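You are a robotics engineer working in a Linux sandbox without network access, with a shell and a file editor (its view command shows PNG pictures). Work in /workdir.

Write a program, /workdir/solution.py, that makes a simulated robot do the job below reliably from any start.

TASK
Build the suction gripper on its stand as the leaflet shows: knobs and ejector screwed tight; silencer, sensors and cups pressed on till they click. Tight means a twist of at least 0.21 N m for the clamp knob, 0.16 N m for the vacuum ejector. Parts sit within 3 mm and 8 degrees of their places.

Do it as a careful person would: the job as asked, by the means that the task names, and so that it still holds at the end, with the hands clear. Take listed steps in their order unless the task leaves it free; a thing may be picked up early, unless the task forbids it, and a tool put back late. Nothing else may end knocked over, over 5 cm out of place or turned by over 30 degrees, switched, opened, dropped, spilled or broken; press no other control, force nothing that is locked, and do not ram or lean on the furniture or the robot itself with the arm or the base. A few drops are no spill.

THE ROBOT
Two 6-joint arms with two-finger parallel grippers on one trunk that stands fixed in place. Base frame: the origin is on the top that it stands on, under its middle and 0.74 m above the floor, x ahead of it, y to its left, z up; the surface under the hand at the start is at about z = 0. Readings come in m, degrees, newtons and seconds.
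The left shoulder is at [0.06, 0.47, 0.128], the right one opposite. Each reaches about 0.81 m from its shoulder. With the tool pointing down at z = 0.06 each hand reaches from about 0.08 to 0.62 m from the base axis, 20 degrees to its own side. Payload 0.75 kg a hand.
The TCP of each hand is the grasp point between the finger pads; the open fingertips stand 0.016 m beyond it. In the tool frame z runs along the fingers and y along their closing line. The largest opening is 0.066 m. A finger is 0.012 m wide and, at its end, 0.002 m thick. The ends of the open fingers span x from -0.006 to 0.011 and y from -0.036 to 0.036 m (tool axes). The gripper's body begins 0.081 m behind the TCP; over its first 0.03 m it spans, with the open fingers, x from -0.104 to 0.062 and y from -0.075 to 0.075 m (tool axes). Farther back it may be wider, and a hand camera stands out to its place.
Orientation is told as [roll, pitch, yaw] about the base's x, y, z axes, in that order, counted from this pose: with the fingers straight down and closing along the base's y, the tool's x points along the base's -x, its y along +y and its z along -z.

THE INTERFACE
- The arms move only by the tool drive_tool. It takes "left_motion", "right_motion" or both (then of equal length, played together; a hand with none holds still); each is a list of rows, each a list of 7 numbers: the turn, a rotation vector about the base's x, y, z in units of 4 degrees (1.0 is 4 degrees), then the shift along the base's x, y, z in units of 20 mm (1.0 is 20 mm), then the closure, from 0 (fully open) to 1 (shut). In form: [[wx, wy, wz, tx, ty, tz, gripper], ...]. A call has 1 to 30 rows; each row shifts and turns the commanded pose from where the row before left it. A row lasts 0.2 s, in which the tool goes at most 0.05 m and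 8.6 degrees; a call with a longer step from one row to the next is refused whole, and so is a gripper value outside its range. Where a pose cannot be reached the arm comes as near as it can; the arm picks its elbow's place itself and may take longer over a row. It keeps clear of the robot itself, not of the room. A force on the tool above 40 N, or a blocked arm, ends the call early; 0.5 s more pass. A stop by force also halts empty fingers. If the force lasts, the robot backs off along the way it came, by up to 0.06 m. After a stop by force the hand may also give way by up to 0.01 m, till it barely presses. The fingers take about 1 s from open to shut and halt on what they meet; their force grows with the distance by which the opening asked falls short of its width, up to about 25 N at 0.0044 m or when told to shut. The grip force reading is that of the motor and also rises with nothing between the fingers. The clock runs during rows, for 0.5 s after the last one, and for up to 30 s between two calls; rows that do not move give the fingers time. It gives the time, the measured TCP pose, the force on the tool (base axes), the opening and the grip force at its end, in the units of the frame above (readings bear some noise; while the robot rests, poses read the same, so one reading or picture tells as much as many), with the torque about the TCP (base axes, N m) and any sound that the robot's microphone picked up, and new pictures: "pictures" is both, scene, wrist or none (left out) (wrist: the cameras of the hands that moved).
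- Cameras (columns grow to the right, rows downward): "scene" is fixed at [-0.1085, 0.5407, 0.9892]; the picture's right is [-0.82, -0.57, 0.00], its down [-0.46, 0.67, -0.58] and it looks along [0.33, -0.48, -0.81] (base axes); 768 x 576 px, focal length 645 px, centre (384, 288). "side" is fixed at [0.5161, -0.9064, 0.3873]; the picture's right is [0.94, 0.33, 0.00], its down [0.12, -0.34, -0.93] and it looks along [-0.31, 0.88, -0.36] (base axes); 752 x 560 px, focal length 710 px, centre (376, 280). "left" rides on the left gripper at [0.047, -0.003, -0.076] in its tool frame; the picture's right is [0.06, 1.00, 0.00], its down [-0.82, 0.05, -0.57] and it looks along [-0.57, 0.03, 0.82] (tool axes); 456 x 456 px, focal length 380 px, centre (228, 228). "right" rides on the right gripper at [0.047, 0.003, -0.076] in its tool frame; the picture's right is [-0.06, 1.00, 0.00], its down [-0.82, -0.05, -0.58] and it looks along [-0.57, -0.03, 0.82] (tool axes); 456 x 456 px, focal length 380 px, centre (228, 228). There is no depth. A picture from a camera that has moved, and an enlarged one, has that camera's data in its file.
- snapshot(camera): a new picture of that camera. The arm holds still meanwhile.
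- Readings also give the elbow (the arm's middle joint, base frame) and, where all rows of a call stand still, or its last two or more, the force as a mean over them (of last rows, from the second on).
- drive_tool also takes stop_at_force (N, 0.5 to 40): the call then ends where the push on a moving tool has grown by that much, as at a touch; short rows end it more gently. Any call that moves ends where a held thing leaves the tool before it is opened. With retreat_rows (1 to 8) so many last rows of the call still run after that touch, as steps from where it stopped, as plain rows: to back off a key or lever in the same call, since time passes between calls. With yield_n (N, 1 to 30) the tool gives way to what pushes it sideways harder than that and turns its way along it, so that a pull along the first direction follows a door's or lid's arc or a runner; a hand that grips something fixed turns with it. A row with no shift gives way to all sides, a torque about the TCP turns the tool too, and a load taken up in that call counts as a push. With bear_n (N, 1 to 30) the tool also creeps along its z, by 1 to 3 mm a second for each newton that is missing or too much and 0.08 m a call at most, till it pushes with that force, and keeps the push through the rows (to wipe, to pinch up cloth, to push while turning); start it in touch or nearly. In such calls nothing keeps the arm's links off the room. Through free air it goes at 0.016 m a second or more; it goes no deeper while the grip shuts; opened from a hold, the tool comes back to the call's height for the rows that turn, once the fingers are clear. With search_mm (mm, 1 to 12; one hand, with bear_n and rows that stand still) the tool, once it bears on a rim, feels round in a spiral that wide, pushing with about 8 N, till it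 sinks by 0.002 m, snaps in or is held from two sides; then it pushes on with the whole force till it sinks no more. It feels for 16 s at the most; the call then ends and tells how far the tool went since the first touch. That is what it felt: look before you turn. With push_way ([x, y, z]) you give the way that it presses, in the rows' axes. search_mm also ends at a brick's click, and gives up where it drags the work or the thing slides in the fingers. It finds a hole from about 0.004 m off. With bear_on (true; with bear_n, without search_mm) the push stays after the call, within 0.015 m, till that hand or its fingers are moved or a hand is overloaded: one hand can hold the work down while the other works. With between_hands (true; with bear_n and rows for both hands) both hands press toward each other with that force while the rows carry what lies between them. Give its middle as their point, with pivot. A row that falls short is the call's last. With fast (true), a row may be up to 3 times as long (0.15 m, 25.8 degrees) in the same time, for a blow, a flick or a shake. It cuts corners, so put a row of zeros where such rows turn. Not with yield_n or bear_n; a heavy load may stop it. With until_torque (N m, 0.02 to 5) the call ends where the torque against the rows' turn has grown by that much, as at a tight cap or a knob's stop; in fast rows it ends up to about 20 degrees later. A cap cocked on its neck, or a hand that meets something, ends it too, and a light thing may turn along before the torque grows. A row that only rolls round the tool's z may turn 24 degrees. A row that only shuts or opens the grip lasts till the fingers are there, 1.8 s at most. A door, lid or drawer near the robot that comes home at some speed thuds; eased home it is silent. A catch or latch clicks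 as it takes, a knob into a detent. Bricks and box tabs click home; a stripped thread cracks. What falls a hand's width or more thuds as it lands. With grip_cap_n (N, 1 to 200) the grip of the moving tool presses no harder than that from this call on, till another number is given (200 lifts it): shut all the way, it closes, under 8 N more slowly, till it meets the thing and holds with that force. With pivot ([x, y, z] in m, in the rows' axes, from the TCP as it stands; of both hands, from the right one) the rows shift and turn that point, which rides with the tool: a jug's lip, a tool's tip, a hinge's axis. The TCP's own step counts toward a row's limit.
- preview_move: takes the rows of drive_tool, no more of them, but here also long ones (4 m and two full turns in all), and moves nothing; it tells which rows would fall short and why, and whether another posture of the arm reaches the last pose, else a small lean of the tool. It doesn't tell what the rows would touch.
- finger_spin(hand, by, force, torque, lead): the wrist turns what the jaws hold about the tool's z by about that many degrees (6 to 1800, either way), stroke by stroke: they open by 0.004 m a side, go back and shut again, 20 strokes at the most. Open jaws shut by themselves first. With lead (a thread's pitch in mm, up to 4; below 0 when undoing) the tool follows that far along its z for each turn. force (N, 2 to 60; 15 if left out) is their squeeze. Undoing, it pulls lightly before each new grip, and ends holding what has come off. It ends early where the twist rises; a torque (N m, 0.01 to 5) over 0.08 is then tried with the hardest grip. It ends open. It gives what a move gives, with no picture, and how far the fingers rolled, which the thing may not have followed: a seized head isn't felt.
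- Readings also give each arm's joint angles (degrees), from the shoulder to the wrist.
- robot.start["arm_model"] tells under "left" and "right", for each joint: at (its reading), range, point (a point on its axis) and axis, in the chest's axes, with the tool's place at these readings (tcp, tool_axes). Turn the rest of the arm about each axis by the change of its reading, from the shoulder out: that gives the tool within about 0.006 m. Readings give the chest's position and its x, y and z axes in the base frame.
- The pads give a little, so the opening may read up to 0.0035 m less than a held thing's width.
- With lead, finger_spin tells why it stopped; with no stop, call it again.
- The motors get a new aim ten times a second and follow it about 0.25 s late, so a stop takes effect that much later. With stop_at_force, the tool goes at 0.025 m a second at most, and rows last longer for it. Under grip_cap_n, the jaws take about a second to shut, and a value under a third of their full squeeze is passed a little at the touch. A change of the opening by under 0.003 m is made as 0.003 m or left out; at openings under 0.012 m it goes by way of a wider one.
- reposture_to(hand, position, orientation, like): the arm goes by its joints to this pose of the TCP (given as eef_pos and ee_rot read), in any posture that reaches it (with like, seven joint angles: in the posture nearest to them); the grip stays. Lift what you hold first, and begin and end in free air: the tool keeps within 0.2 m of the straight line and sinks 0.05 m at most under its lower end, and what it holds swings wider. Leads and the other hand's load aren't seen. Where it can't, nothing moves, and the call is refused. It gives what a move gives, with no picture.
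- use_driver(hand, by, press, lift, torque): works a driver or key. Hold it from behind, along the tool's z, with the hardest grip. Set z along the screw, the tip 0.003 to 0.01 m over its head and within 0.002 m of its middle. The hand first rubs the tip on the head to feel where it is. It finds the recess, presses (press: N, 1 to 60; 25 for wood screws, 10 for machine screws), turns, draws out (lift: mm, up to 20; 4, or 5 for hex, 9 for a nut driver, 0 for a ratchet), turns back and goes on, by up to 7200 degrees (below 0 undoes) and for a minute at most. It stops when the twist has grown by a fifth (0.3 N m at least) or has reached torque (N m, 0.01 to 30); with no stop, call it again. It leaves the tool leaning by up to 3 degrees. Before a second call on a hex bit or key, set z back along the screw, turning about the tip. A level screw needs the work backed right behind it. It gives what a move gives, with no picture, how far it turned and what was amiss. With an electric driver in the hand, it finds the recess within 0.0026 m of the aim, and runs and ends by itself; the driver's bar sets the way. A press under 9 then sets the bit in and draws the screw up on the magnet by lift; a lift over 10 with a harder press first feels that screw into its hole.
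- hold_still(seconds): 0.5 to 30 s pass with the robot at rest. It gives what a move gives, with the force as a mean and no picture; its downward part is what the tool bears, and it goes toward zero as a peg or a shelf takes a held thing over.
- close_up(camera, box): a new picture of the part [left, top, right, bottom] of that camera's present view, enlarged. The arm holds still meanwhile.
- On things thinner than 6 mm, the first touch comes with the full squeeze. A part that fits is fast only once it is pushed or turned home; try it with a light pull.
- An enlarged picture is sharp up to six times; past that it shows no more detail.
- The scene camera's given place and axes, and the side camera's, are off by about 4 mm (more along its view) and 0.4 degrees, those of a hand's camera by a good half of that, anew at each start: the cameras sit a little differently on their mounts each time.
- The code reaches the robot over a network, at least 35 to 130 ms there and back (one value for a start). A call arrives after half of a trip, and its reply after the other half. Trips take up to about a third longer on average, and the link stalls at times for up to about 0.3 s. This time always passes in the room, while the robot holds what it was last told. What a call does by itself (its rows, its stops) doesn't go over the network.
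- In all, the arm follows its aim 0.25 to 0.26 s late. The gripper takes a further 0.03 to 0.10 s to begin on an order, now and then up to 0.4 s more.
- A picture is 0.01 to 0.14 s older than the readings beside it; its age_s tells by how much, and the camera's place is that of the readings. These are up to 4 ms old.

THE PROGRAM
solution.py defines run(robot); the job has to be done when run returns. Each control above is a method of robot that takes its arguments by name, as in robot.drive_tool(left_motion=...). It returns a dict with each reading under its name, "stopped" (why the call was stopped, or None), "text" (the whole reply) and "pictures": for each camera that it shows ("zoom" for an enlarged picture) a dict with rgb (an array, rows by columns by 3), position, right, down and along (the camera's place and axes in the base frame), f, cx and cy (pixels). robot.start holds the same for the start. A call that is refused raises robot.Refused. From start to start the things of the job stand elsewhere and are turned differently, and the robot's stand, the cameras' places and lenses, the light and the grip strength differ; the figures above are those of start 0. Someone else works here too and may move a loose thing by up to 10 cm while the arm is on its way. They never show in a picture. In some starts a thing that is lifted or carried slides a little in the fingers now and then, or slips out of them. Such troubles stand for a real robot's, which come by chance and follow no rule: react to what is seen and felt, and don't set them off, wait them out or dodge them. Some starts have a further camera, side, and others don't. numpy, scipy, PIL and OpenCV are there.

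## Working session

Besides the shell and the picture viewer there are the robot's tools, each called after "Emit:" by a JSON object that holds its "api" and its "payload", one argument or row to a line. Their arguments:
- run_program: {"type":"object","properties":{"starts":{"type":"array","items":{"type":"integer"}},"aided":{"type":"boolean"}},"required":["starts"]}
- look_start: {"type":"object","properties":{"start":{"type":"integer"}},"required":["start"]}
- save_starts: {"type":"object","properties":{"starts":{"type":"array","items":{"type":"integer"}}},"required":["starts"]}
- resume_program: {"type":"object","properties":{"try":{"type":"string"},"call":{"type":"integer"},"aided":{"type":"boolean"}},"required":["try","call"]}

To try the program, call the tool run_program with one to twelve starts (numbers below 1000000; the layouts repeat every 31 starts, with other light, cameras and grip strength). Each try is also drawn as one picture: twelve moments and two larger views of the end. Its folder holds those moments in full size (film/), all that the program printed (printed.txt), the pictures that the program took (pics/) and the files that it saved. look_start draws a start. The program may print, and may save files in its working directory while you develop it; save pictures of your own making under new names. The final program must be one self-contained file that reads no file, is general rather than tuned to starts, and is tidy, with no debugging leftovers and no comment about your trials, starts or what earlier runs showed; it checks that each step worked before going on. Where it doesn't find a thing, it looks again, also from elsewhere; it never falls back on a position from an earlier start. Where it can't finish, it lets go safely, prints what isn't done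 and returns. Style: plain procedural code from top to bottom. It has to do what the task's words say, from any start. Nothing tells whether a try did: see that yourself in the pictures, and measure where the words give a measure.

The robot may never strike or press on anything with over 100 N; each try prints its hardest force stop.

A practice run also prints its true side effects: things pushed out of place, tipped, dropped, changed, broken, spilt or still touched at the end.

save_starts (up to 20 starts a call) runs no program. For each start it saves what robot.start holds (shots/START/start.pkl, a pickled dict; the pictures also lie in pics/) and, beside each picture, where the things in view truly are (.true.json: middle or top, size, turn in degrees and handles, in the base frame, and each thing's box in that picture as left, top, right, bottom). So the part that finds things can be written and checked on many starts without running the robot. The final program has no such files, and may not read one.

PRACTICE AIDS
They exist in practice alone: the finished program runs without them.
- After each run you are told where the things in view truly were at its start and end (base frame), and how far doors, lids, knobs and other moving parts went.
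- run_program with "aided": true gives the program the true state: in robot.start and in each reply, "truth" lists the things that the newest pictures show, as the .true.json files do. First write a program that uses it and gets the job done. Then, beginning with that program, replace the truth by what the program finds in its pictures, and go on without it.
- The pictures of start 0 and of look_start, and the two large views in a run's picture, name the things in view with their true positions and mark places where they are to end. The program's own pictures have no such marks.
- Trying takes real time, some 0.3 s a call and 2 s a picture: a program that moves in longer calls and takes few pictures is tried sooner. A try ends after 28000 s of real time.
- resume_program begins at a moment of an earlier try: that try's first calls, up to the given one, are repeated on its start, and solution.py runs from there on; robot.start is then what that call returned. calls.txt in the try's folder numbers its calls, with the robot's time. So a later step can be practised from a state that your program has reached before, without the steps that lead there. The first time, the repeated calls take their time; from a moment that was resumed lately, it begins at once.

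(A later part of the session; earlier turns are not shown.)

```bash
cd /workdir && sed -n 621,1180p solution.py
```

```text
    out = local - halves[near, None]
    rings = rounds[near]
    out[rings, :, 0] = np.hypot(local[rings, :, 0], local[rings, :, 1]) - halves[near][rings, :1]
    out[rings, :, 1] = -1
    gaps = np.sqrt((np.maximum(out, 0) ** 2).sum(2)) + np.minimum(out.max(2), 0)
    return min(far, float((gaps - radius).min()))


def finger_points(width):
    one = FINGER + [0, width / 2, 0]
    return np.vstack([one, one * [1, -1, 1]])


def finger_gap(space, T, width):
    return distance(space, apply(T, finger_points(width)), FINGER_BALLS)


def body_gap(space, side, T, q):
    """The least gap of the hand's body and the forearm to the room, the table, the upper arm and the other hand."""
    elbow, wrist = apply(S["base"][side], arm_points(q))
    palm, radius = apply(T, PALM[:, :3]), PALM[:, 3]
    forearm = wrist + np.linspace(0.15, 1, 7)[:, None] * (elbow - wrist)
    upper = SHOULDER[side] + np.linspace(0.15, 0.7, 6)[:, None] * (elbow - SHOULDER[side])
    other = PARKED[other_side(side)] + 0.11 * EZ
    return min(distance(space, palm, radius), distance(space, forearm, 0.035), (palm[:, 2] - radius).min(),
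               (np.linalg.norm(palm[:, None] - upper, axis=2) - radius[:, None]).min() - 0.03,
               (np.linalg.norm(palm - other, axis=1) - radius).min() - 0.13)


def own_gap(side, q):
    """How far the hand stays outside the robot's own zones at some true joint angles."""
    T = shifted(arm_pose(q - S["offsets"][side]), SHOULDER[side])
    fingers, palm = apply(T, finger_points(OPEN)), apply(T, PALM[:, :3])
    return min(distance(OWN_ZONES, fingers), distance(OWN_ZONES, palm, PALM[:, 3]))


def reach(side, T, spare=3 * DEG):
    """Joint angles for a true tool pose, if the arm gets there with room to spare."""
    q = inverse(side, T)
    if q is None or q[2] < 29 * DEG or q[4] < 18 * DEG:
        return None
    read = q - S["offsets"][side]
    return q if (read > Q_LOW + spare).all() and (read < Q_HIGH - spare).all() else None


# ---------------------------------------------------------------- moving the arms

OPEN = 0.066
SLACK = np.array([0.12, 0.68, 0.33, 0.08, 0.14, 0.16]) * DEG    # how far each joint trails its command, by friction
STIFFNESS = np.array([43, 265, 227, 10.4, 37, 10.4])    # of each joint, in N m a radian
AFTER_STOP = np.array([0, 0.8, 0.8, 0, 0, 0])    # how a stop leaves the joints led, as a share of their slack


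def call(name, **arguments):
    try:
        reply = getattr(S["robot"], name)(**arguments)
    except S["robot"].Refused as refusal:
        raise RuntimeError("the robot refused: %s" % refusal)
    S["snaps"] += "snap" in str(reply.get("heard"))
    if "left_eef_pos" in reply:
        S["reply"] = reply
        for side in SIDES:
            q = read_angles(side, read_pose(reply, side))
            S["q"][side] = S["q"][side] if q is None else q
        update_hands()
    return reply


def update_hands():
    S["at"] = {side: forward(side, S["q"][side] + S["offsets"][side]) for side in SIDES}
    for side, part in S["held"].items():
        if part:
            part["T"] = S["at"][side] @ part["in_hand"]


def opening(side):
    return S["reply"][side + "_grip_width"]


def row(A, B, side):
    return [float(v) for v in (*rotvec(B[:3, :3] @ A[:3, :3].T) / (4 * DEG), *(B[:3, 3] - A[:3, 3]) / 0.02,
                               S["closure"][side])]


def rows_to(A, B, side):
    n = int(max(np.linalg.norm(B[:3, 3] - A[:3, 3]) / 0.049, np.linalg.norm(rotvec(B @ inv(A))) / (8.5 * DEG))) + 1
    return [row(between(A, B, i / n), between(A, B, (i + 1) / n), side) for i in range(n)]


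def command(q, lead):
    """The pose to ask for, so that the soft joints come to rest at these readings."""
    T = arm_pose(q)
    swung = rot_z(q[0]) @ rot_y(q[1] + q[2])
    droop = [np.cross(axis, T[:3, 2])[2] for axis in (swung[:, 1], swung[:, 2], swung @ rot_z(q[3])[:, 1])]
    fore = np.sin(q[1] + q[2])
    sag = [0, 0.4 * droop[0] - 1.22 * np.sin(q[1] + CRANK) - 0.36 * fore, -0.39 * fore, 0.43 * droop[1],
           0.38 * droop[2], 0]
    return arm_pose(q + np.array(sag) * DEG + SLACK * lead)


def last_command(side):
    q = S["q"][side]
    return command(q + 0.3 * np.clip(S["aim"][side] - q, -0.3 * DEG, 0.3 * DEG), S["lead"][side])


def drive(side, rows, **options):
    """Play rows on one arm. Raises an error if the hand loses what it holds."""
    reply = call("drive_tool", **{side + "_motion": rows}, **options)
    if not reply["stopped"] and "out of reach" in reply["text"]:
        reply["stopped"] = "out of reach"
    if reply["stopped"]:
        S["lead"][side], S["aim"][side] = AFTER_STOP, S["q"][side]
    part = S["held"][side]
    if part and S["closure"][side] == 1 and opening(side) < 0.4 * span(part["kind"], part["in_hand"]):
        S["held"][side] = None
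        lose(part)
        raise RuntimeError("the %s slipped out of the hand" % part["kind"])
    return reply


def follow(side, path, rest=0, **options):
    """Drive along true joint angles, leading each joint by what its friction takes."""
    begin, lead = S["q"][side], S["lead"][side]
    rows, before, aim = [], begin, last_command(side)
    for q in path:
        q = q - S["offsets"][side]
        lead = np.clip(lead + (q - before) / (0.25 * DEG + 0.3 * SLACK), -1, 1)
        ahead = command(q, lead)
        rows += rows_to(aim, ahead, side)
        before, aim = q, ahead
    rows += [row(aim, aim, side)] * rest
    S["aim"][side] = before
    pictures = options.pop("pictures", None)
    while rows:
        now, rows = (rows, []) if len(rows) <= 30 else (rows[:26], rows[26:])
        wanted = {"pictures": pictures} if pictures and not rows else {}
        reply = drive(side, now, **options, **wanted)
        if reply["stopped"]:
            raise RuntimeError("the %s arm was stopped: %s" % (side, reply["stopped"]))
    stuck = abs(S["q"][side] - begin) < 0.08 * DEG
    S["lead"][side] = np.where(stuck, np.clip(lead + (before - S["q"][side]) / SLACK, -1, 1), lead)
    return reply


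def eased(n):
    s = np.arange(1, n + 1) / n
    return 0.6 * s + 0.2 * (1 - np.cos(np.pi * s))


def swing(side, q0, q1):
    """An even path in joint space."""
    samples = [forward(side, q0 + s * (q1 - q0)) for s in np.linspace(0, 1, 5)]
    n = max(max(np.linalg.norm(b[:3, 3] - a[:3, 3]) / 0.036, np.linalg.norm(rotvec(b @ inv(a))) / (6.5 * DEG))
            for a, b in zip(samples, samples[1:]))
    return [q0 + s * (q1 - q0) for s in eased(int(4 * n) + 1)]


def line(side, A, B, pace=0.02):
    """Joint angles along a straight line."""
    n = int(max(np.linalg.norm(B[:3, 3] - A[:3, 3]) / pace, np.linalg.norm(rotvec(B @ inv(A))) / (5 * DEG))) + 1
    path = [inverse(side, between(A, B, s)) for s in (0, *eased(n))]
    if any(q is None for q in path) or abs(np.diff(path, axis=0)).max() > 0.6:
        raise RuntimeError("a straight move is out of reach")
    return path[1:]


def straight(side, T, pace=0.02, **options):
    return follow(side, line(side, S["at"][side], T, pace), **options)


def way_up(side, height):
    """A path that raises the hand: straight up, or by the shoulder where the arm cannot do that."""
    goal, q = shifted(S["at"][side], height * EZ), S["q"][side] + S["offsets"][side]
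    if reach(side, goal, 0) is not None and reach(side, S["at"][side], 0) is not None:
        return line(side, S["at"][side], goal, 0.012)
    return swing(side, q, q - [0, height / 0.5, 0, 0, 0, 0])


def miss(side, T, point=(0.004, 0, 0.016)):
    return apply(T, point) - apply(S["at"][side], point)


def settle(side, T, within=0.5 * MM, point=(0.004, 0, 0.016), tries=4):
    """Correct the hand's pose in small steps till a point of it is in place."""
    for _ in range(tries):
        if np.linalg.norm(miss(side, T, point)) < within and np.linalg.norm(rotvec(T @ inv(S["at"][side]))) < 0.7 * DEG:
            return
        straight(side, T, 0.004)


def arm_gap(space, side, q, width, floor=0.0):
    """The least gap of an arm and what it holds to the room and to a level over the table."""
    T, held = forward(side, q), S["held"][side]
    gap = min(body_gap(space, side, T, q), finger_gap(space, T, width), T[2, 3] - 0.016 - floor,
              own_gap(side, q) + 0.012)
    if held:
        points = apply(T @ held["in_hand"], KINDS[held["kind"]]["skin"])
        gap = min(gap, distance(space, points), points[:, 2].min() - floor, distance(OWN_ZONES, points) + 0.012)
    return gap


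def is_clear(space, side, path, width, ends, margin):
    """Whether a path keeps a margin to everything, which may shrink towards its ends: (place, gap there).
    Away from them the hand also has to pass over parts that nobody has seen."""
    gap = ends[0][1]
    for before, after in zip(path, path[1:]):
        for share in (1 / 3, 2 / 3, 1) if gap < 0.018 else (1,):
            q = before + share * (after - before)
            p = forward(side, q)[:3, 3]
            floor = min(0.042, *(np.linalg.norm((p - end)[:2]) for end, _ in ends))
            wanted = min(margin, *(had - 0.25 * abs(had) - 0.001 + 0.1 * np.linalg.norm(p - end) for end, had in ends))
            gap = arm_gap(space, side, q, width, floor)
            if gap < wanted:
                return False
    return True


def raised(side, q, height, most=0.57):
    """The same wrist angles with the wrist at least so high, drawn in as far as that needs."""
    T = forward(side, q)
    out = (T[:3, 3] - HAND * T[:3, 2] - SHOULDER[side])
    rise = max(height - T[2, 3], 0)
    radius = np.hypot(*out[:2])
    inward = radius - np.clip(radius, 0.22, min(most, np.sqrt(max(0.585 ** 2 - (out[2] + rise) ** 2, 0.05))))
    up = inverse(side, shifted(T, rise * EZ - inward * unit(out * [1, 1, 0])))
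    if up is None:
        return q
    up[3:] = np.where(abs(up[3:] - q[3:]) > 1, q[3:], up[3:])
    return np.clip(up, Q_LOW + S["offsets"][side] + 2 * DEG, Q_HIGH + S["offsets"][side] - 2 * DEG)


def route(side, goal, space):
    """The lowest way through free air to some joint angles."""
    here = S["q"][side] + S["offsets"][side]
    width = max(opening(side), OPEN * (1 - S["closure"][side]))
    ends = [(forward(side, q)[:3, 3], arm_gap(space, side, q, width)) for q in (here, goal)]
    ways = [[]]
    for most in (0.57, 0.45, 0.33):
        for height in (0.11, 0.15, 0.19, 0.24):
            a, b = raised(side, here, height, most), raised(side, goal, height, most)
            ways += [[a], [b], [a, b], [a, np.r_[a[:3], b[3:]], b], [a, np.r_[b[:3], a[3:]], b]]
    back = reach(side, backed(S["at"][side], 0.045), 0)
    ways += [[back] + vias for vias in ways if back is not None and ends[0][1] < 0.012]
    for margin in (0.018, 0.009, 0.004) if ends[1][1] > 0 else ():
        for vias in ways:
            stops = [here] + vias + [goal]
            path = [q for a, b in zip(stops, stops[1:]) if abs(a - b).max() > 1e-6 for q in swing(side, a, b)] or [goal]
            if is_clear(space, side, [here] + path, width, ends, margin):
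                return path
    raise RuntimeError("there is no clear way for the %s arm" % side)


def travel(side, T, **options):
    park(other_side(side))
    S["busy"], goal = side, inverse(side, T)
    if goal is None:
        raise RuntimeError("a place is out of the %s arm's reach" % side)
    return follow(side, route(side, goal, room()), **options)


def set_opening(side, width):
    S["closure"][side] = float(np.clip(1 - width / OPEN, 0, 1))


def grip(side, width):
    """Open or shut the fingers. First the joints are eased to the middle of their slack, so that they won't creep."""
    ease = row(last_command(side), command(S["q"][side], np.zeros(6)), side)
    S["lead"][side], S["aim"][side] = np.zeros(6), S["q"][side]
    set_opening(side, width)
    drive(side, [ease, row(pose(), pose(), side)])


def roll(side, by, step=23 * DEG, **options):
    """Turn the hand about its own axis. Gives the angle turned and whether the turn was stopped."""
    begin, n = S["q"][side][5], int(abs(by) / step) + 1
    one = row(pose(), pose(R=turn(command(S["q"][side], S["lead"][side])[:3, 2] * by / n)), side)
    stopped = drive(side, [one] * n, **options)["stopped"]
    S["aim"][side] = S["q"][side]
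    return S["q"][side][5] - begin, bool(stopped)


def bearing(side):
    """How hard the hand pushes down, the joints' friction included."""
    return S["reply"].get(side + "_mean force", S["reply"][side + "_force"])[2]


def twist(side):
    """How hard the hand twists about its own axis."""
    return -np.array(S["reply"][side + "_wrist_torque"]) @ arm_pose(S["q"][side])[:3, 2]


def feel_round(side, way):
    """Bear lightly along a true direction and feel round in a small spiral till the held part sinks."""
    q = inverse(side, shifted(S["at"][side], 0.004 * way))
    if q is not None:
        told_way = unit(arm_pose(q - S["offsets"][side])[:3, 3] - arm_pose(S["q"][side])[:3, 3])
        drive(side, [row(pose(), pose(), side)] * 2, bear_n=6, search_mm=3, push_way=told_way.tolist())
        S["lead"][side], S["aim"][side] = AFTER_STOP, S["q"][side]


def wobble(side, point):
    """Rock the hand all round about a point of it, so that a part that is caught on a rim walks into place."""
    rest = command(S["aim"][side], S["lead"][side])
    as_told = rest[:3, :3] @ S["at"][side][:3, :3].T
    leans = [3.5 * DEG * min(1, k / 3) * as_told @ rot_z(k * np.pi / 5)[:, 0] for k in range(24)]
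    poses = [nudged(rest, apply(rest, point), np.r_[0, 0, 0, lean]) for lean in leans] + [rest] * 2
    drive(side, [row(a, b, side) for a, b in zip(poses, poses[1:])])
    S["lead"][side] = np.clip(S["lead"][side] + (S["aim"][side] - S["q"][side]) / SLACK, -1, 1)


def press(side, point, way, forces):
    """Press a point of the hand ever harder along a true direction till something snaps, then ease off.
    Each joint is led by what its share of the force bends it, so the push stays straight."""
    q, snaps, begin = S["q"][side], S["snaps"], apply(S["at"][side], point)
    bent = [apply(forward(side, q + S["offsets"][side] + 1e-6 * e), point) for e in np.eye(6)]
    levers = (np.array(bent) - begin) / 1e-6
    slack = arm_angles(command(q, np.zeros(6)))
    asked = command(S["aim"][side], S["lead"][side])
    for force in (*forces, 0):
        sunk = np.linalg.norm(apply(S["at"][side], point) - begin)
        if force and (S["snaps"] > snaps or bearing(side) > 35 or sunk > 0.008):
            continue
        ahead = arm_pose(slack + levers @ way * force / STIFFNESS)
        rows = [row(between(asked, ahead, i / 3), between(asked, ahead, (i + 1) / 3), side) for i in range(3)]
        stopped = drive(side, rows + [row(ahead, ahead, side)] * 3)["stopped"]
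        if stopped:
            return
        asked = ahead
    S["lead"][side], S["aim"][side] = np.zeros(6), q


def tool_pose(p, yaw=0.0, tilt=0.0):
    """Fingers down, then leant so that the camera's side comes down, then turned about the vertical."""
    return pose(p, rot_z(yaw) @ rot_y(-tilt) @ DOWN)


def backed(T, far):
    return shifted(T, -far * T[:3, 2])


def park(side):
    T = tool_pose(PARKED[side])
    if np.linalg.norm(S["at"][side][:3, 3] - T[:3, 3]) > 0.04:
        S["busy"] = side
        follow(side, route(side, inverse(side, T), room()))


# ---------------------------------------------------------------- hand cameras and calibration

def camera_pose(picture):
    u, _, v = np.linalg.svd(np.c_[picture["right"], picture["down"], picture["along"]])
    return pose(picture["position"], u @ v)


def view_of(picture, T):
    tone, grain = tone_of(picture["rgb"])
    return {"T": T, "f": picture["f"], "c": np.array([picture["cx"], picture["cy"]]) - 0.5, "rgb": picture["rgb"],
            "tone": tone, "grain": grain, "free": np.ones(tone.shape[:2], np.uint8), "arms": dict(S["q"])}


def hand_view(side, picture, masked=True):
    """A hand camera's picture with the camera's true pose; the fingers are blanked out."""
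    q = read_angles(side, camera_pose(picture) @ inv(S["told_mount"][side]))
    tool = forward(side, q + S["offsets"][side])
    view = view_of(picture, tool @ S["mount"][side])
    view.update(side=side, q=q, tool=tool)
    for s in PAIR if masked else ():
        corners = project(view, apply(tool, finger_corners(opening(side), s)))[0]
        hull = cv2.convexHull(np.clip(corners, -20000, 20000).round().astype(np.int32))
        cv2.fillConvexPoly(view["free"], hull, 0)
        cv2.polylines(view["free"], [hull], True, 0, 3 + int(picture["f"] / 130))
    return view


def snap(side):
    return hand_view(side, call("snapshot", camera=side)["pictures"][side])


def zoom(view, points, margin=14):
    """An enlarged picture of some points, from where the hand stands."""
    px = project(view, points)[0]
    size = view["free"].shape[0]
    half = np.clip((px.max(0) - px.min(0)).max() / 2 + margin, 55, size / 2)
    u, v = np.clip((px.max(0) + px.min(0)) / 2, half, size - half)
    box = [int(u - half), int(v - half), int(u - half) + int(2 * half), int(v - half) + int(2 * half)]
    return hand_view(view["side"], call("close_up", camera=view["side"], box=box)["pictures"]["zoom"])


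def halved(view):
    """The same view at half size."""
    rgb = cv2.resize(view["rgb"], None, fx=0.5, fy=0.5, interpolation=cv2.INTER_AREA)
    tone, grain = tone_of(rgb)
    kept = {key: view[key] for key in ("T", "arms", "side", "q", "tool")}
    return dict(kept, f=view["f"] / 2, c=(view["c"] - 0.5) / 2, rgb=rgb, tone=tone, grain=grain,
                free=view["free"][::2, ::2].copy())


def find_fingers(side, picture):
    """Where the camera sits, by the outline of the open fingers."""
    view = view_of(picture, S["mount"][side])
    model = finger_edges(opening(side))
    guess = slide(view, model, pose(), 36)[0][1]
    T, agree, _, _ = fit([view], model, guess, belief([0, 0, 0.016], 4, 0.05), reaches=(6, 5, 4, 3, 2, 1.2, 1.2))
    if agree > 0.75:
        S["finger_marks"].append((side, apply(inv(view["T"]) @ T, [0.004, 0, 0.016])))


def calibrated(x):
    """The stand, the tray, the joint offsets and the camera mounts that a parameter vector stands for."""
    stand = pose((x[0], x[1], 0), rot_z(x[2]))
    out = {"stand": stand, "tray": stand @ pose((x[3], x[4], 0), rot_z(x[5])), "offsets": {}, "mount": {},
           "base": {}}
    for side, p in zip(SIDES, (x[6:23], x[23:40])):
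        told = S["told_mount"][side]
        out["offsets"][side] = p[:6]
        out["mount"][side] = pose(told[:3, 3] + p[6:9], turn(p[9:12]) @ told[:3, :3])
        out["base"][side] = pose(SHOULDER[side] + p[12:15], turn([p[15], p[16], 0]))
    return out


def sighting_misfit(state, sighting):
    side, q, name, seen, root = sighting
    camera = state["base"][side] @ arm_pose(q + state["offsets"][side]) @ state["mount"][side]
    error = inv(seen) @ inv(camera) @ state[name]
    return root @ np.r_[error[:3, 3], cv2.Rodrigues(error[:3, :3])[0][:, 0]]


def calibrate():
    """Solve for the joint offsets, the camera mounts and the fixtures' places from all sightings so far."""
    arm = np.r_[np.array([1.2, 0.4, 0.4, 3, 3, 3]) * DEG, [3 * MM] * 3, [0.25 * DEG] * 3, 4 * MM, 4 * MM, MM,
                [0.3 * DEG] * 2]
    doubt = np.r_[0.2, 0.2, 3 * DEG, 0.01, 0.01, 2 * DEG, arm, arm]
    usual = np.r_[0.3, 0, 0, 0.01, -0.3, np.zeros(35)]
    x = S["x"]
    for _ in range(3):
        states = [calibrated(x + 1e-6 * e) for e in np.vstack([np.zeros(40), np.eye(40)])]
        H, g = np.diag(doubt ** -2), (usual - x) / doubt ** 2
        terms = [(s[0], lambda state, s=s: sighting_misfit(state, s)) for s in S["sightings"]]
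        terms += [(side, lambda state, side=side, mark=mark:
                   (apply(state["mount"][side], mark) - [0.004, 0, 0.016]) / np.array([0.3, 0.3, 0.8]) / MM)
                  for side, mark in S["finger_marks"]]
        for side, misfit in terms:
            r, J = misfit(states[0]), np.zeros((40, 6))
            for k in [*range(6), *(range(6, 23) if side == "left" else range(23, 40))]:
                J[k, :len(r)] = (misfit(states[k + 1]) - r) / 1e-6
            weight = 1 / (1 + r @ r / 40) if len(S["sightings"]) > 4 else 1
            H += weight * J @ J.T
            g -= weight * J[:, :len(r)] @ r
        step = np.linalg.solve(H, g)
        x = x + step
        if abs(step).max() < 2e-4:
            break
    before = S["stand"]
    S.update(calibrated(x), x=x)
    for part in S["parts"]:
        part["T"] = S["stand"] @ inv(before) @ part["T"]
    update_hands()


def note_sighting(view, name, T, info):
    """Keep a fixture's pose as a camera saw it, with its weight in the fixture's own frame."""
    axes = np.kron(np.eye(2), T[:3, :3])
    arm = apply(inv(T), view["T"][:3, 3])
    lever = np.eye(6)
    lever[:3, 3:] = np.cross(np.eye(3), arm)
    noise = lever @ np.diag(np.r_[[0.25 * MM] * 3, [0.06 * DEG] * 3] ** 2) @ lever.T
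    root = np.linalg.cholesky(np.linalg.inv(6 * axes.T @ np.linalg.inv(info) @ axes + noise)).T
    S["sightings"].append((view["side"], view["q"], name, inv(view["T"]) @ T, root))


def search_fixture(view, model, T, radius, yaws, shifts):
    """A fixture's pose in a picture, from guesses that are turned and shifted in the given ways."""
    guesses = [shifted(T @ pose(R=rot_z(yaw * DEG)), shift) for yaw in yaws for shift in shifts]
    tries = [found for guess in guesses if len(seen_edges(view, model, guess)[0]) >= 130
             for found in slide(view, model, guess, radius, keep=2)]
    tries.sort(key=lambda t: -t[0])
    fits = [fit([view], model, guess, belief(guess[:3, 3], 20, 6), reaches=(6, 5, 4, 3, 2, 1.2, 1.2))
            for _, guess in tries[:4]]
    return max(fits, key=lambda f: f[1] * (f[2] > 110), default=(T, 0, 0, None))


def sightings_by(side):
    return sum(s[0] == side for s in S["sightings"])


def sight_fixtures(view):
    """Use a view for the calibration, if it shows the stand or the tray. The less is known, the wider the search."""
    side, found = view["side"], False
    known = sightings_by(side)
    for name, model in (("stand", STAND), ("tray", TRAY))[:2 if known else 1]:
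        depths = np.outer([0, -0.06, 0.06], S[name][:3, 3] - view["T"][:3, 3])
        searches = [(14, (0,), depths[:1]) if known >= 3 else (50 if known else 150, (-8, -4, 0, 4, 8), depths)]
        if not S["sightings"]:
            searches.append((44, (-5, 0, 5), [(0.04 * i, 0.04 * j, 0) for i in range(-3, 4) for j in range(-4, 5)]))
        for search_as in searches:
            T, agree, count, info = search_fixture(view, model, S[name], *search_as)
            if agree > 0.58 and count > 110:
                note_sighting(view, name, T, info)
                found = True
                break
    if found:
        calibrate()
        view["tool"] = forward(side, view["q"] + S["offsets"][side])
        view["T"] = view["tool"] @ S["mount"][side]
    return found


SWEET = unit(np.array([-0.33, 0, 1.0]))    # the line of sight just clear of the fingertips, in the tool's axes


def look_pose(side, point, distances, yaws, tilts, space):
    """The handiest tool pose that shows a point, or None."""
    here = S["q"][side] + S["offsets"][side]
    options = []
    for rank, far in enumerate(distances):
        for order, tilt in enumerate(tilts):
            for yaw in yaws:
                T = tool_pose((0, 0, 0), yaw, tilt)
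                T[:3, 3] = point - T[:3, :3] @ (S["mount"][side][:3, 3] + far * SWEET)
                q = reach(side, T)
                if q is not None:
                    options.append((rank + 0.7 * order + abs(q - here).max() + 0.3 * abs(q[5]), T, q))
    for _, T, q in sorted(options, key=lambda o: o[0]):
        if arm_gap(space, side, q, OPEN) > 0.015:
            return T
    return None


ALL_ROUND = np.arange(-180, 180, 20) * DEG


def view_after(side, path):
    return hand_view(side, follow(side, path, rest=1, pictures="wrist")["pictures"][side])


def view_from(side, T):
    if not S["held"][side]:
        set_opening(side, OPEN)
    return hand_view(side, travel(side, T, rest=1, pictures="wrist")["pictures"][side])


def look(side, point, distances=(0.17, 0.21, 0.26), yaws=ALL_ROUND, tilts=(0, 0.3, -0.3, 0.6)):
    """Go and take a picture of a point; None if the arm has no pose for that."""
    T = look_pose(side, np.asarray(point, float), distances, yaws, tilts, room())
    return None if T is None else view_from(side, T)


def begin(robot):
    start = robot.start
    S.update(robot=robot, reply=start, parts=[], built={}, sightings=[], finger_marks=[], balance={}, lens={},
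             busy="right", failed=[], trying=(None, None), snaps=0, leeway=0.0,
             q={side: read_angles(side, read_pose(start, side)) for side in SIDES},
             told_mount={side: inv(read_pose(start, side)) @ camera_pose(start["pictures"][side]) for side in SIDES},
             lead={side: np.zeros(6) for side in SIDES}, closure=dict.fromkeys(SIDES, 0.0), held=dict.fromkeys(SIDES),
             x=np.r_[0.3, 0, 0, 0.01, -0.3, np.zeros(35)], leaflet=pose((0.6, 0, 0)))
    S.update(calibrated(S["x"]), aim=dict(S["q"]))
    update_hands()
    for side in SIDES:
        find_fingers(side, start["pictures"][side])
    calibrate()
```

```bash
cd /workdir && sed -n 1181,1700p solution.py
```

```text
def level_search(view, model, centre, far):
    """The pose of a fixture that stands on the table within so far of a place, from a fixed camera."""
    tries, radius = [], far * view["f"] / np.linalg.norm(view["T"][:3, 3] - (*centre, 0))
    for yaw in range(-12, 13, 4):
        tries += slide(view, model, pose((*centre, 0), rot_z(yaw * DEG)), radius, keep=2)
    tries.sort(key=lambda t: -t[0])
    fits = []
    for _, T in tries[:5]:
        p = on_level(view, project(view, T[:3, 3])[0], 0)[0]
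        fits.append(fit([view], model, pose(p, T[:3, :3]), belief(p, (20, 20, 2), (0.3, 0.3, 6)),
                        reaches=(6, 5, 4, 3, 2, 1.2, 1.2))[:2])
    return fits


def find_fixtures():
    """Place the stand and the leaflet roughly, by the scene camera's pictures from the start and from now."""
    pictures = [reply["pictures"]["scene"] for reply in (S["robot"].start, call("snapshot", camera="scene"))]
    views = [view_of(picture, camera_pose(picture)) for picture in pictures]
    for model, centre, far in ((STAND, S["stand"][:2, 3], 0.16), (LEAFLET, S["stand"][:2, 3] + [0.2, 0], 0.24)):
        fits = [found for view in views for found in level_search(view, model, centre, far)]
        T, agree = max(fits, key=lambda f: f[1], default=(None, 0))
        if model is LEAFLET:
            S["leaflet"] = T if agree > 0.5 else shifted(S["stand"], [0.17, 0, 0])
        elif agree > 0.5:
            S["x"][:3] = T[0, 3], T[1, 3], rotvec(T)[2]
            S.update(calibrated(S["x"]))

# ---------------------------------------------------------------- finding the parts

TABLE_TONE = np.array([0.53, 0.51, 0.44], np.float32)
PLAIN = ("white", "silver", "black")    # colours that other things have too
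SURE = 0.55    # the merit from which on a part counts as found
BENCH_LOW, BENCH_HIGH = np.array([-0.12, -0.64]), np.array([0.66, 0.66])


def in_front(view, corners, near=0.01):
    """The corners of that piece of a convex body which lies in front of a camera."""
    depth = (corners - view["T"][:3, 3]) @ view["T"][:3, 2] - near
    ahead, behind = corners[depth > 0], corners[depth <= 0]
    share = depth[depth > 0, None] / (depth[depth > 0, None] - depth[depth <= 0])
    return np.vstack([ahead, (ahead[:, None] + share[..., None] * (behind - ahead[:, None])).reshape(-1, 3)])


def cover(view, things, colours=None, grow=0.0):
    """The pixels that some placed shapes fill, or their pieces of certain colours."""
    mask = np.zeros(view["free"].shape, np.uint8)
    for model, T in things:
        for corners, paint in zip(model["hulls"], model["colour"]):
            corners = in_front(view, apply(T, corners))
            if len(corners) and (colours is None or paint in colours):
                px, depth = project(view, corners)
                hull = cv2.convexHull(np.clip(px, -30000, 30000).round().astype(np.int32))
                cv2.fillConvexPoly(mask, hull, 1)
                cv2.polylines(mask, [hull], True, 1, 1 + 2 * int(min(grow * view["f"] / depth.max(), 50)))
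    return mask > 0


def arm_shapes(view):
    """Rough shapes of the arms, without the forearm and hand that carry the camera."""
    things = []
    for side, q in view["arms"].items():
        elbow, wrist = apply(S["base"][side], arm_points(q + S["offsets"][side]))
        links = [(SHOULDER[side], elbow, 55), (elbow, wrist, 50), (wrist, forward(side, q)[:3, 3], 110)]
        for a, b, radius in links[:1] if side == view.get("side") else links:
            R = turn(unit(np.cross(EZ, b - a)) * angle(EZ, b - a))
            things.append((shape(rod("robot", -30, np.linalg.norm(b - a) / MM + 30, radius)), pose(a, R)))
    return things


def survey_maps(view):
    """Add to a view where it shows the bench, how far that is, and which pixels have which part's colour."""
    if "paints" in view:
        return
    h, w = view["free"].shape
    v, u = np.mgrid[1.5:h:4, 1.5:w:4]
    ground = on_level(view, np.c_[u.ravel(), v.ravel()], 0.01)
    on_bench = ((ground[:, :2] > BENCH_LOW) & (ground[:, :2] < BENCH_HIGH)).all(1).reshape(u.shape)
    view["far"] = cv2.resize(np.minimum(project(view, ground)[1], 2).reshape(u.shape).astype(np.float32), (w, h))
    hiding = [(TRUNK, pose()), (LEAFLET_PRINT, S["leaflet"] @ LEAFLET_BULK[0][1])] + arm_shapes(view)
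    view["bench"] = (cv2.resize(on_bench.astype(np.uint8), (w, h)) > 0) & (view["free"] > 0)
    view["bench"] &= ~cover(view, hiding, grow=0.004)
    rgb = cv2.GaussianBlur(view["rgb"].astype(np.float32) / 255, (0, 0), 0.8)
    bare = (view["bench"] & ~cover(view, fixtures() + furniture()[1:], grow=0.02))[::4, ::4]
    camera = view.get("side", "scene")
    if bare.mean() > 0.2 and view["far"][::4, ::4][bare].mean() * w / view["f"] > 0.2:
        S["balance"][camera] = TABLE_TONE / np.median(rgb[::4, ::4][bare], axis=0)
    rgb *= S["balance"].get(camera, np.ones(3, np.float32))
    hue, sat, val = cv2.split(cv2.cvtColor(rgb, cv2.COLOR_RGB2HSV))
    cool = rgb[..., 2] / (rgb[..., 0] + 1e-3)
    view["paints"] = {
        "green": (hue > 110) & (hue < 175) & (sat > 0.35) & (val > 0.08),
        "blue": (hue > 195) & (hue < 230) & (sat > 0.42) & (val > 0.15),
        "red": ((hue < 14) | (hue > 345)) & (sat > 0.45) & (val > 0.12),
        "orange": (hue >= 14) & (hue < 34) & (sat > 0.62) & (val > 0.2),
        "yellow": (hue > 39) & (hue < 64) & (sat > 0.55) & (val > 0.12),
        "brass": (hue > 27) & (hue < 58) & (sat > 0.48),
        "white": (val > 0.52) & (sat < 0.2) & (cool > 0.91) & (cool < 1.06),
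        "silver": (rgb.min(2) > 0.53) & (sat < 0.2) & (cool > 1.0) & ((cool < 1.13) | (val > 0.75)),
        "black": (val < 0.36) & ((sat < 0.3) | (val < 0.12)) | (val < 0.46) & (sat < 0.12) & (cool > 0.98)}


def in_the_way(views, model, T, but=()):
    """The shapes that may hide some of a placed shape."""
    things = fixtures() + [placed_shape(p) for p in S["parts"] if all(p is not b for b in but)]
    centres = np.array([apply(place, other["middle"]) for other, place in things])
    room_for = np.array([other["radius"] for other, _ in things]) + model["radius"]
    near = np.zeros(len(things), bool)
    for view in views:
        eye, way = view["T"][:3, 3], apply(T, model["middle"]) - view["T"][:3, 3]
        along = np.clip((centres - eye) @ way / (way @ way), 0, 1)
        near |= np.linalg.norm(centres - eye - along[:, None] * way, axis=1) < room_for
    return [thing for thing, close in zip(things, near) if close]


def unhidden(view, P, others):
    """Which points a view shows, with some placed shapes in the way."""
    seen = in_sight(view, project(view, P)[0])
    for other, place in others:
        back = inv(place)
        seen[seen] = ~hidden(other, apply(back, view["T"][:3, 3]), apply(back, P[seen]))
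    return seen


def showing(view, kind, T, others, colour=None):
    """What share of a part's coloured faces a view should show, and what share of that has their colour."""
    colour = colour or KINDS[kind]["colour"]
    every = KINDS[kind]["spots"][colour]
    P = apply(T, every[~hidden(KINDS[kind]["bulk"], apply(inv(T), view["T"][:3, 3]), every)] * [0.78, 0.78, 1])
    px = project(view, P)[0]
    seen = unhidden(view, P, others)
    u, v = px[seen].round().astype(int).T
    seen[seen] = view["bench"][v, u]
    if not seen.any():
        return 0.0, 0.0
    u, v = px[seen].round().astype(int).T
    least = 0.3 * len(every) if kind == "sensor" or colour == "brass" else 16
    return seen.sum() / max(len(P), least), view["paints"][colour][v, u].mean()


def standing_out(view, kind, T):
    """What share of the pixels just round a part has another colour."""
    body = [(KINDS[kind]["bulk"], T)]
    rim = cover(view, body, grow=0.007) & ~cover(view, body, grow=0.003) & (view["free"] > 0)
    return 1 - view["paints"][KINDS[kind]["colour"]][rim].mean() if rim.any() else 0.0


def lying_belief(kind, T, shift=5.0, lean=1.0):
    """How a part that lies on something may differ from a pose: it can shift and turn, but hardly rise."""
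    return belief(apply(T, KINDS[kind]["model"]["middle"]), (shift, shift, 0.8 * lean), (lean, lean, 12))


def guesses(view, kind, blob):
    """Poses at which a part could give a patch of its colour."""
    K = KINDS[kind]
    v, u = np.nonzero(blob)
    px = u.mean(), v.mean()
    if K["spins"]:
        flat = on_level(view, np.c_[u, v][::3], 0.016)
        way = np.linalg.svd(flat - flat.mean(0), full_matrices=False)[2][0]
        along = (flat - flat.mean(0)) @ way
        half = abs(K["skin"]).max()
        shifts = {round(s / 0.01) * 0.01 for s in (along.min() + half, along.max() - half)}
        return [resting(kind, flat.mean(0) + s * way, np.arctan2(way[1], way[0]) + K["spins"][0] + d * DEG, 0)
                for s in shifts for d in (-10, -5, 0, 5, 10)]
    out = []
    for tilt in K["rests"]:
        level = abs(np.sin(tilt)) < 0.1
        for yaw in np.arange(0, 60, 15 if kind == "knob" else 60) if level else np.arange(0, 360, 20):
            T = resting(kind, on_level(view, px, 0.02)[0], yaw * DEG, tilt)
            for _ in range(2):
                spot = apply(T, K["spots"][K["colour"]].mean(0))
                centre = apply(T, K["model"]["middle"]) + on_level(view, px, spot[2])[0] - spot
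                T = resting(kind, centre, yaw * DEG, tilt)
            out.append(T)
    return out


def judge(view, kind, T, others, lean=1.0):
    """Fit a part to a view. Gives a part, with a merit (0 to 1) for how well the picture bears it out."""
    model = KINDS[kind]["model"]
    T, agree, count, _ = fit([view], model, T, lying_belief(kind, T, lean=lean), others)
    share, colour = showing(view, kind, T, others)
    plain = KINDS[kind]["colour"] in PLAIN
    colour = min(1.0, (3.5 if plain else 2) * colour)
    colour *= np.clip((standing_out(view, kind, T) - 0.3) / (0.3 if kind == "knob" else 0.6), 0, 1)
    if kind in ("ejector", "sensor", "knob"):
        shown, brass = showing(view, kind, T, others, "brass")
        colour *= 1 - 0.5 * np.clip(4 * shown - 1, 0, 1) * max(0.0, 1 - 3 * brass)
    merit = (1.3 * agree - 0.2 if plain else 0.3 + 0.7 * agree) * colour * min(1.0, 1.5 * share) * min(1.0, count / 24)
    return {"kind": kind, "T": T, "merit": merit, "evidence": (agree - 0.3) * count * colour,
            "grain": np.linalg.norm(T[:3, 3] - view["T"][:3, 3]) / view["f"] / max(share, 0.1),
            "seated": False, "fast": False}


def identify(view, kind, poses, but=(), tries=3):
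    """The best fit from among some guesses."""
    model = KINDS[kind]["model"]
    others = in_the_way([view], model, poses[0], but)
    slid = []
    for guess in poses:
        radius = (0.011 if kind == "knob" else 0.006) * view["f"] / np.linalg.norm(guess[:3, 3] - view["T"][:3, 3])
        for score, T in slide(view, model, guess, radius):
            centre = apply(T, model["middle"])
            level = on_level(view, project(view, centre)[0], apply(guess, model["middle"])[2])[0]
            slid.append((score, round(tilt_of(T), 1), shifted(T, level - centre)))
    slid.sort(key=lambda s: -s[0])
    firsts = {tilt: k for k, (_, tilt, _) in reversed(list(enumerate(slid)))}
    chosen = [T for k, (score, _, T) in enumerate(slid)
              if k < tries or k in firsts.values() and score > 0.6 * slid[0][0]]
    return max((judge(view, kind, T, others) for T in chosen), key=lambda p: p["evidence"], default=None)


def identify_anew(view, part, tries=3):
    """The best fit round a known part's place, whichever way it may lie."""
    kind = part["kind"]
    blob = view["paints"][KINDS[kind]["colour"]] & view["bench"] & cover(view, [placed_shape(part)], grow=0.009)
    return identify(view, kind, [part["T"]] + (guesses(view, kind, blob) if blob.sum() > 30 else []), [part], tries)


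def orient(view, part):
    """Settle which end of the silencer has the hole: by the end that faces the camera, else as it was seen before."""
    T, model = part["T"], KINDS["silencer"]["model"]
    eye = apply(inv(T), view["T"][:3, 3])
    end = 0.024 * EZ * (eye[2] > 0)
    inner, outer = (apply(T, CIRCLE * radius + end) for radius in (0.002, 0.0062))
    plain = abs(unit(eye - end)[2]) > 0.58 and np.linalg.norm(eye) < 0.0009 * view["f"] and part["merit"] > SURE
    if plain and unhidden(view, outer, in_the_way([view], model, T, [part])).all():
        inner, outer = (view["tone"][(*project(view, P)[0].round().astype(int).T[::-1], 0)] for P in (inner, outer))
        dark = np.percentile(inner, 25) < 0.72 * np.median(outer)
        part["hole"] = T[:3, 2] * (-1 if dark == (eye[2] < 0) else 1)
    along = part.get("hole", np.zeros(3)) @ T[:3, 2]
    if along > 0.7:
        part["T"] = T @ pose(0.024 * EZ, rot_y(np.pi))
    elif along > -0.7:
        part.pop("hole", None)


def loose(kind=None):
    return [p for p in others_than() if not p["seated"] and kind in (None, p["kind"])]


def forget(part):
    S["parts"] = [p for p in S["parts"] if p is not part]


def lose(part):
    """Forget a part that is not where it was thought to be, and mark the bench round there for a new look."""
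    forget(part)
    far = np.linalg.norm((CELLS - middle(part))[:, :2], axis=1)
    S["unseen"] = np.maximum(S["unseen"], S["open_cells"] * 6 * np.exp(-(far / 0.11) ** 2))


def overlap(a, b):
    hulls = KINDS[b["kind"]]["bulk"]["hulls"]
    inside = (0.5 * (hulls + hulls.mean(1, keepdims=True))).reshape(-1, 3)
    return distance(solids([placed_shape(a)]), apply(b["T"], inside)) < -0.001


def review(view):
    """Improve the loose parts' poses by a closer view, and drop those that are no longer there."""
    for part in loose():
        kind, grain = part["kind"], np.linalg.norm(middle(part) - view["T"][:3, 3]) / view["f"]
        others = in_the_way([view], KINDS[kind]["model"], part["T"], [part])
        share, colour = showing(view, kind, part["T"], others)
        if share < 0.6 or grain > 0.0013:
            continue
        if grain / share > 0.8 * part["grain"] and colour > 0.4 and part["merit"] > 0.68:
            continue
        again = identify(view, kind, [part["T"]], [part])
        if not again or again["merit"] < 0.68:
            again = identify_anew(view, part)
        merit = again["merit"] if again else 0
        if merit > max(0.45, (0.8 if grain / share < part["grain"] else 1.1) * part["merit"]):
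            part.update(again)
        elif part["merit"] < SURE and merit < 0.3:
            forget(part)
        elif merit < 0.1 or merit < 0.3 and grain / share < part["grain"]:
            lose(part)


def detect(view):
    """Bring the list of parts up to date with a view."""
    survey_maps(view)
    review(view)
    for kind in ("cross arm", "cup", "ejector", "sensor", "spring", "spine", "silencer", "knob"):
        K = KINDS[kind]
        most = K["count"] + (K["colour"] not in PLAIN)    # a part that was moved is known twice for a while
        known = cover(view, [placed_shape(p) for p in S["parts"]], grow=0.003)
        known |= cover(view, fixtures(), (K["colour"], "steel", "white"), 0.003)
        if K["colour"] in PLAIN:
            known |= cover(view, furniture(), grow=0.004)
        mask = (view["paints"][K["colour"]] & view["bench"] & ~known & (view["far"] < 0.0014 * view["f"]))
        mask = cv2.morphologyEx(mask.astype(np.uint8), cv2.MORPH_CLOSE, np.ones((3, 3), np.uint8))
        for _ in range(K["count"] + 3):
            if sum(p["kind"] == kind and p["merit"] > SURE + 0.1 for p in S["parts"]) >= most:
                break
            thick = cv2.distanceTransform(mask, cv2.DIST_L2, 3) * view["far"] / view["f"]
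            v, u = np.unravel_index(thick.argmax(), thick.shape)
            if thick[v, u] < 0.2 * K["width"]:
                break
            labels = cv2.connectedComponents(mask)[1]
            blob = np.zeros_like(mask)
            cv2.circle(blob, (int(u), int(v)), int(K["model"]["radius"] * 1.2 * view["f"] / view["far"][v, u]), 1, -1)
            blob = (labels == labels[v, u]) & ((blob > 0) | bool(K["spins"]))
            part = identify(view, kind, guesses(view, kind, blob))
            mask[blob] = 0
            if part and part["merit"] > 0.4:
                rivals = [p for p in S["parts"] if overlap(p, part) or overlap(part, p)]
                if all(any(p is q for q in loose()) and p["merit"] < part["merit"] for p in rivals):
                    for rival in rivals:
                        forget(rival)
                    S["parts"].append(part)
                    mask[cover(view, [placed_shape(part)], grow=0.003)] = 0
    for part in loose("silencer"):
        orient(view, part)

# ---------------------------------------------------------------- looking round

CELLS = np.array([(x, y, 0.02) for x in np.arange(-0.07, 0.63, 0.025) for y in np.arange(-0.6, 0.63, 0.025)])


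def cells_shown(view, usable):
    """Which cells of the bench a camera shows from near enough and steeply enough."""
    way = CELLS - view["T"][:3, 3]
    far = np.linalg.norm(way, axis=1)
    return in_sight(dict(free=usable), project(view, CELLS)[0], 24) & (far < 0.44) & (-way[:, 2] > 0.6 * far)


def take_in(view):
    """Use a hand camera's view for the calibration, the list of parts and the record of what has been seen."""
    sight_fixtures(view)
    if sightings_by(view["side"]) >= 3:
        detect(view)
        shown = cells_shown(view, cv2.erode(view["bench"].astype(np.uint8), np.ones((25, 25), np.uint8)))
        shown[shown] = ~hidden(STAND, apply(inv(S["stand"]), view["T"][:3, 3]), apply(inv(S["stand"]), CELLS[shown]))
        S["unseen"][shown] = 0


def calibrate_arm(side):
    """Look at the stand from several sides until the arm's true pose is known."""
    out = 1 if side == "left" else -1
    for aside in (0.03, 0.15, -0.12):
        for turned, tilt, far in ((0, 0, 0.28), (60, -0.3, 0.24), (120, 0.2, 0.22), (40, 0.5, 0.2), (-20, 0.5, 0.2),
                                  (-70, 0.2, 0.22), (-110, -0.3, 0.24), (-40, -0.3, 0.2)):
            toward = np.arctan2(*(S["stand"][:3, 3] - SHOULDER[side])[1::-1])
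            point = apply(S["stand"], [0, (0.03 if S["sightings"] else aside) * out, 0.02])
            yaws = toward + (turned * out + np.array([0, 15, -15, 30, -30])) * DEG
            view = look(side, point, (far, far + 0.04, far - 0.03), yaws, (tilt, tilt + 0.2, tilt - 0.2))
            if view:
                free = cv2.erode(view["free"], np.ones((31, 31), np.uint8))
                S["lens"][side] = {"f": view["f"], "c": view["c"], "free": free}
                find_fingers(side, dict(view, cx=view["c"][0] + 0.5, cy=view["c"][1] + 0.5))
                take_in(view)
        if sightings_by(side) >= 5:
            return
    if sightings_by(side) < 3:
        raise RuntimeError("the %s hand's camera does not find the stand" % side)


def vantage_points(side, far):
    """Tool poses that look down on the bench, each with its joint angles and the cells that it shows."""
    out = []
    for x in np.arange(0.02, 0.6, 0.11):
        for y in np.arange(-0.55, 0.6, 0.11):
            for yaw in np.arange(0, 360, 45) * DEG:
                for tilt in (-0.5, -0.2):
                    T = tool_pose((0, 0, 0), yaw, tilt)
                    camera = T @ S["mount"][side]
                    T[:3, 3] = np.array([x, y, 0]) - far * camera[:3, 2] - camera[:3, 3]
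                    q = reach(side, T, 8 * DEG)
                    if q is not None:
                        lens = dict(S["lens"][side], T=T @ S["mount"][side])
                        out.append((side, T, q, cells_shown(lens, lens["free"])))
    return out


def search(sides, done, far=0.34):
    """Look over the cells not yet seen, the most telling view first, until done() or nothing is left."""
    points = [point for side in sides for point in vantage_points(side, far)]
    while points and not done():
        gains = [S["unseen"] @ shown / (1 + abs(q - S["q"][side]).max() + 2 * (side != S["busy"]))
                 for side, _, q, shown in points]
        side, T, q, shown = points.pop(int(np.argmax(gains)))
        if max(gains) < 0.8:
            return
        if arm_gap(room(), side, q, OPEN) > 0.02:
            S["unseen"][shown] *= 0.25
            take_in(view_from(side, T))


def all_found():
    return all(sum(p["kind"] == kind and p["merit"] > SURE for p in S["parts"]) >= K["count"]
               for kind, K in KINDS.items())


def first_look():
    """Find the fixtures, calibrate both arms on the stand and list the parts."""
    for side in SIDES:
        park(side)
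    find_fixtures()
    rough, space = S["stand"][:3, 3], solids(furniture())
    S["open_cells"] = np.array([distance(space, cell[None]) > 0.008 for cell in CELLS], float)
    for side, half in (("right", CELLS[:, 1] < 0), ("left", CELLS[:, 1] >= 0)):
        S["unseen"] = S["open_cells"] * half
        calibrate_arm(side)
        if np.linalg.norm(S["stand"][:3, 3] - rough) < 0.03:    # the scene camera misplaces the leaflet as much
            S["leaflet"], rough = shifted(S["leaflet"], S["stand"][:3, 3] - rough), S["stand"][:3, 3]
        search([side], all_found)
    S["unseen"] = S["open_cells"].copy()
    search(SIDES, all_found, 0.28)

# ---------------------------------------------------------------- choosing grasps

# The leaflet's steps: the kind of part, the step that carries it (None: the stand) and its place there (mm).
STEPS = ([("spine", None, (0, 0, 36))]
         + [("cross arm", 0, (0, 85 * s, 20)) for s in PAIR] + [("knob", 0, (0, 85 * s, 32)) for s in PAIR]
         + [("ejector", 0, (0, 0, 20)), ("silencer", 5, (0, 0, 30))] + [("sensor", 0, (0, 44 * s, 9)) for s in PAIR]
         + [(kind, arm, (58 * s, 0, z)) for kind, z in (("spring", 16), ("cup", 43)) for arm in (1, 2) for s in PAIR])
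SCREWED, PRESSED = ("knob", "ejector"), ("silencer", "sensor", "cup")
SPOTS = np.array([(x, y, 0) for x in np.arange(0.07, 0.52, 0.02) for y in np.arange(-0.46, 0.47, 0.02)])
RELAY = 3.0    # the cost of setting a part down and taking it again, against that of an awkward grasp


def seat_pose(step):
    _, carrier, place = STEPS[step]
    under = S["stand"] if carrier is None else S["built"][carrier]["T"] if carrier in S["built"] else seat_pose(carrier)
    return under @ pose(np.array(place) * MM)


def still_to_come():
    return [{"kind": STEPS[step][0], "T": seat_pose(step)} for step in range(len(STEPS)) if step not in S["built"]]


def hold_pose(kind, hold, spin=0.0):
    """A part's pose in the tool's frame."""
    lean, height, depth, swivel, aside = hold
    across = 0 if kind in SCREWED and lean == 0 else 3.8 * MM
    R = rot_z(swivel) @ rot_y(np.pi - lean) @ rot_z(spin)
    return pose((across, aside, 0.016 - depth), R) @ pose((0, 0, -height))


def endways(in_hand):
    return abs(in_hand[1, 2]) > 0.7


def span(kind, in_hand):
    """A part's width between the fingers."""
    if endways(in_hand):
        return np.ptp(KINDS[kind]["skin"][:, 2])
    by_neck = kind == "cup" and in_hand[2, 2] > 0.2 and apply(inv(in_hand), [0.004, 0, 0.012])[2] < 0.009
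    by_stud = KINDS[kind]["spins"] and abs(in_hand[1, int(kind == "spine")]) > 0.7
    return 0.018 if by_neck else 0.009 if by_stud else KINDS[kind]["width"]


def levelled(kind, T):
    """The same pose of a round part, turned about its axis till its y is level."""
    if KINDS[kind]["spins"] or tilt_of(T) < 0.2 or tilt_of(T) > np.pi - 0.2:
        return T
    return pose(T[:3, 3], rot_z(np.arctan2(T[1, 2], T[0, 2])) @ rot_y(tilt_of(T)))


def spins_of(kind, T, hold):
    """The turns about a lying part's axis from which a hold can be taken, each with its cost."""
    if KINDS[kind]["spins"]:
        return [(spin + (np.pi / 2 if hold[1] > 0.02 else 0), 0) for spin in KINDS[kind]["spins"]]
    if abs(T[2, 2]) > 0.98:
        return [(spin * DEG, 0) for spin in range(0, 360, 60 if kind == "knob" else 15)]
    cants = (0, 25, -25) if hold in KINDS[kind]["spare"] else (0,)
    return [((spin + cant) * DEG, abs(cant) / 40) for spin in (0, 180) for cant in cants]


def lowest(kind, T):
    return apply(T, KINDS[kind]["skin"])[:, 2].min()


def hand_cost(space, side, T, widths, floor, rise=0.03, graze=0.0, leeway=0.0):
    """How awkward it is to have the hand at a pose and to get there, and the best opening; None if it can't be.
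    The fingers' sloping backs may graze things by so much; leeway is taken off all margins."""
    spare = 3 * DEG - 8 * leeway
    q = reach(side, T, spare)
    if q is None or reach(side, shifted(T, rise * EZ), spare) is None:
        return None
    befores = [reach(side, backed(T, far), spare) for far in {0.05, 0.05 - 8 * leeway}]
    befores = [before for before in befores if before is not None]
    if not befores or apply(T, finger_points(widths[0]))[:, 2].min() < floor + 0.4 * MM - leeway:
        return None
    body = min(body_gap(space, side, T, q), body_gap(space, side, backed(T, 0.05), q))
    if body < 0.004 - leeway:
        return None
    gaps, own = [], min(own_gap(side, q), max(own_gap(side, before) for before in befores)) + 2.5 * leeway
    passed = T, backed(T, 0.018), shifted(T, 0.015 * EZ), shifted(T, 0.03 * EZ)
    for width in widths:
        points = np.vstack([apply(near, finger_points(width)) for near in passed])
        points[:, 2] = np.maximum(points[:, 2], floor + 0.009)
        gap = distance(space, points, np.tile(FINGER_BALLS, len(passed)), 0.007) + graze + leeway / 2
        gaps.append(min(gap, 0.007, 0.6 * own + 0.002))
    if max(gaps) < 0.3 * MM:
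        return None
    failed = sum(cost for s, tried, cost in S["failed"] if s == side and alike_poses(T, tried, 0.015, 20 * DEG))
    strain = failed + max(0, 42 * DEG - q[2]) * 3 + max(0, 35 * DEG - q[4]) * 3 + 0.1 * abs(q[5]) + 0.1 * abs(q[3])
    return 0.002 / max(gaps) + 0.008 / max(body, MM) + strain, widths[int(np.argmax(gaps))]


def best_pick(space, side, kind, T, hold, near=None):
    """The handiest way to take a lying part by a hold: cost, its pose in the hand and the opening; or None.
    With near, a grasp that was planned before is brought up to date, and its margins may shrink a little."""
    T = levelled(kind, T)
    floor = lowest(kind, T)
    options = []
    for spin, cost in spins_of(kind, T, hold):
        in_hand = hold_pose(kind, hold, spin)
        if near is not None and not alike_poses(T @ inv(in_hand), near, 0.025, 35 * DEG):
            continue
        widths = np.minimum(span(kind, in_hand) + np.array([15, 10, 6]) * MM, OPEN)
        found = hand_cost(space, side, T @ inv(in_hand), widths, floor, graze=2 * MM * (hold in KINDS[kind]["spare"]),
                          leeway=max(S["leeway"], 0 if near is None else MM))
        if found:
            apart = 0 if near is None else np.linalg.norm(rotvec(near @ in_hand @ inv(T)))
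```

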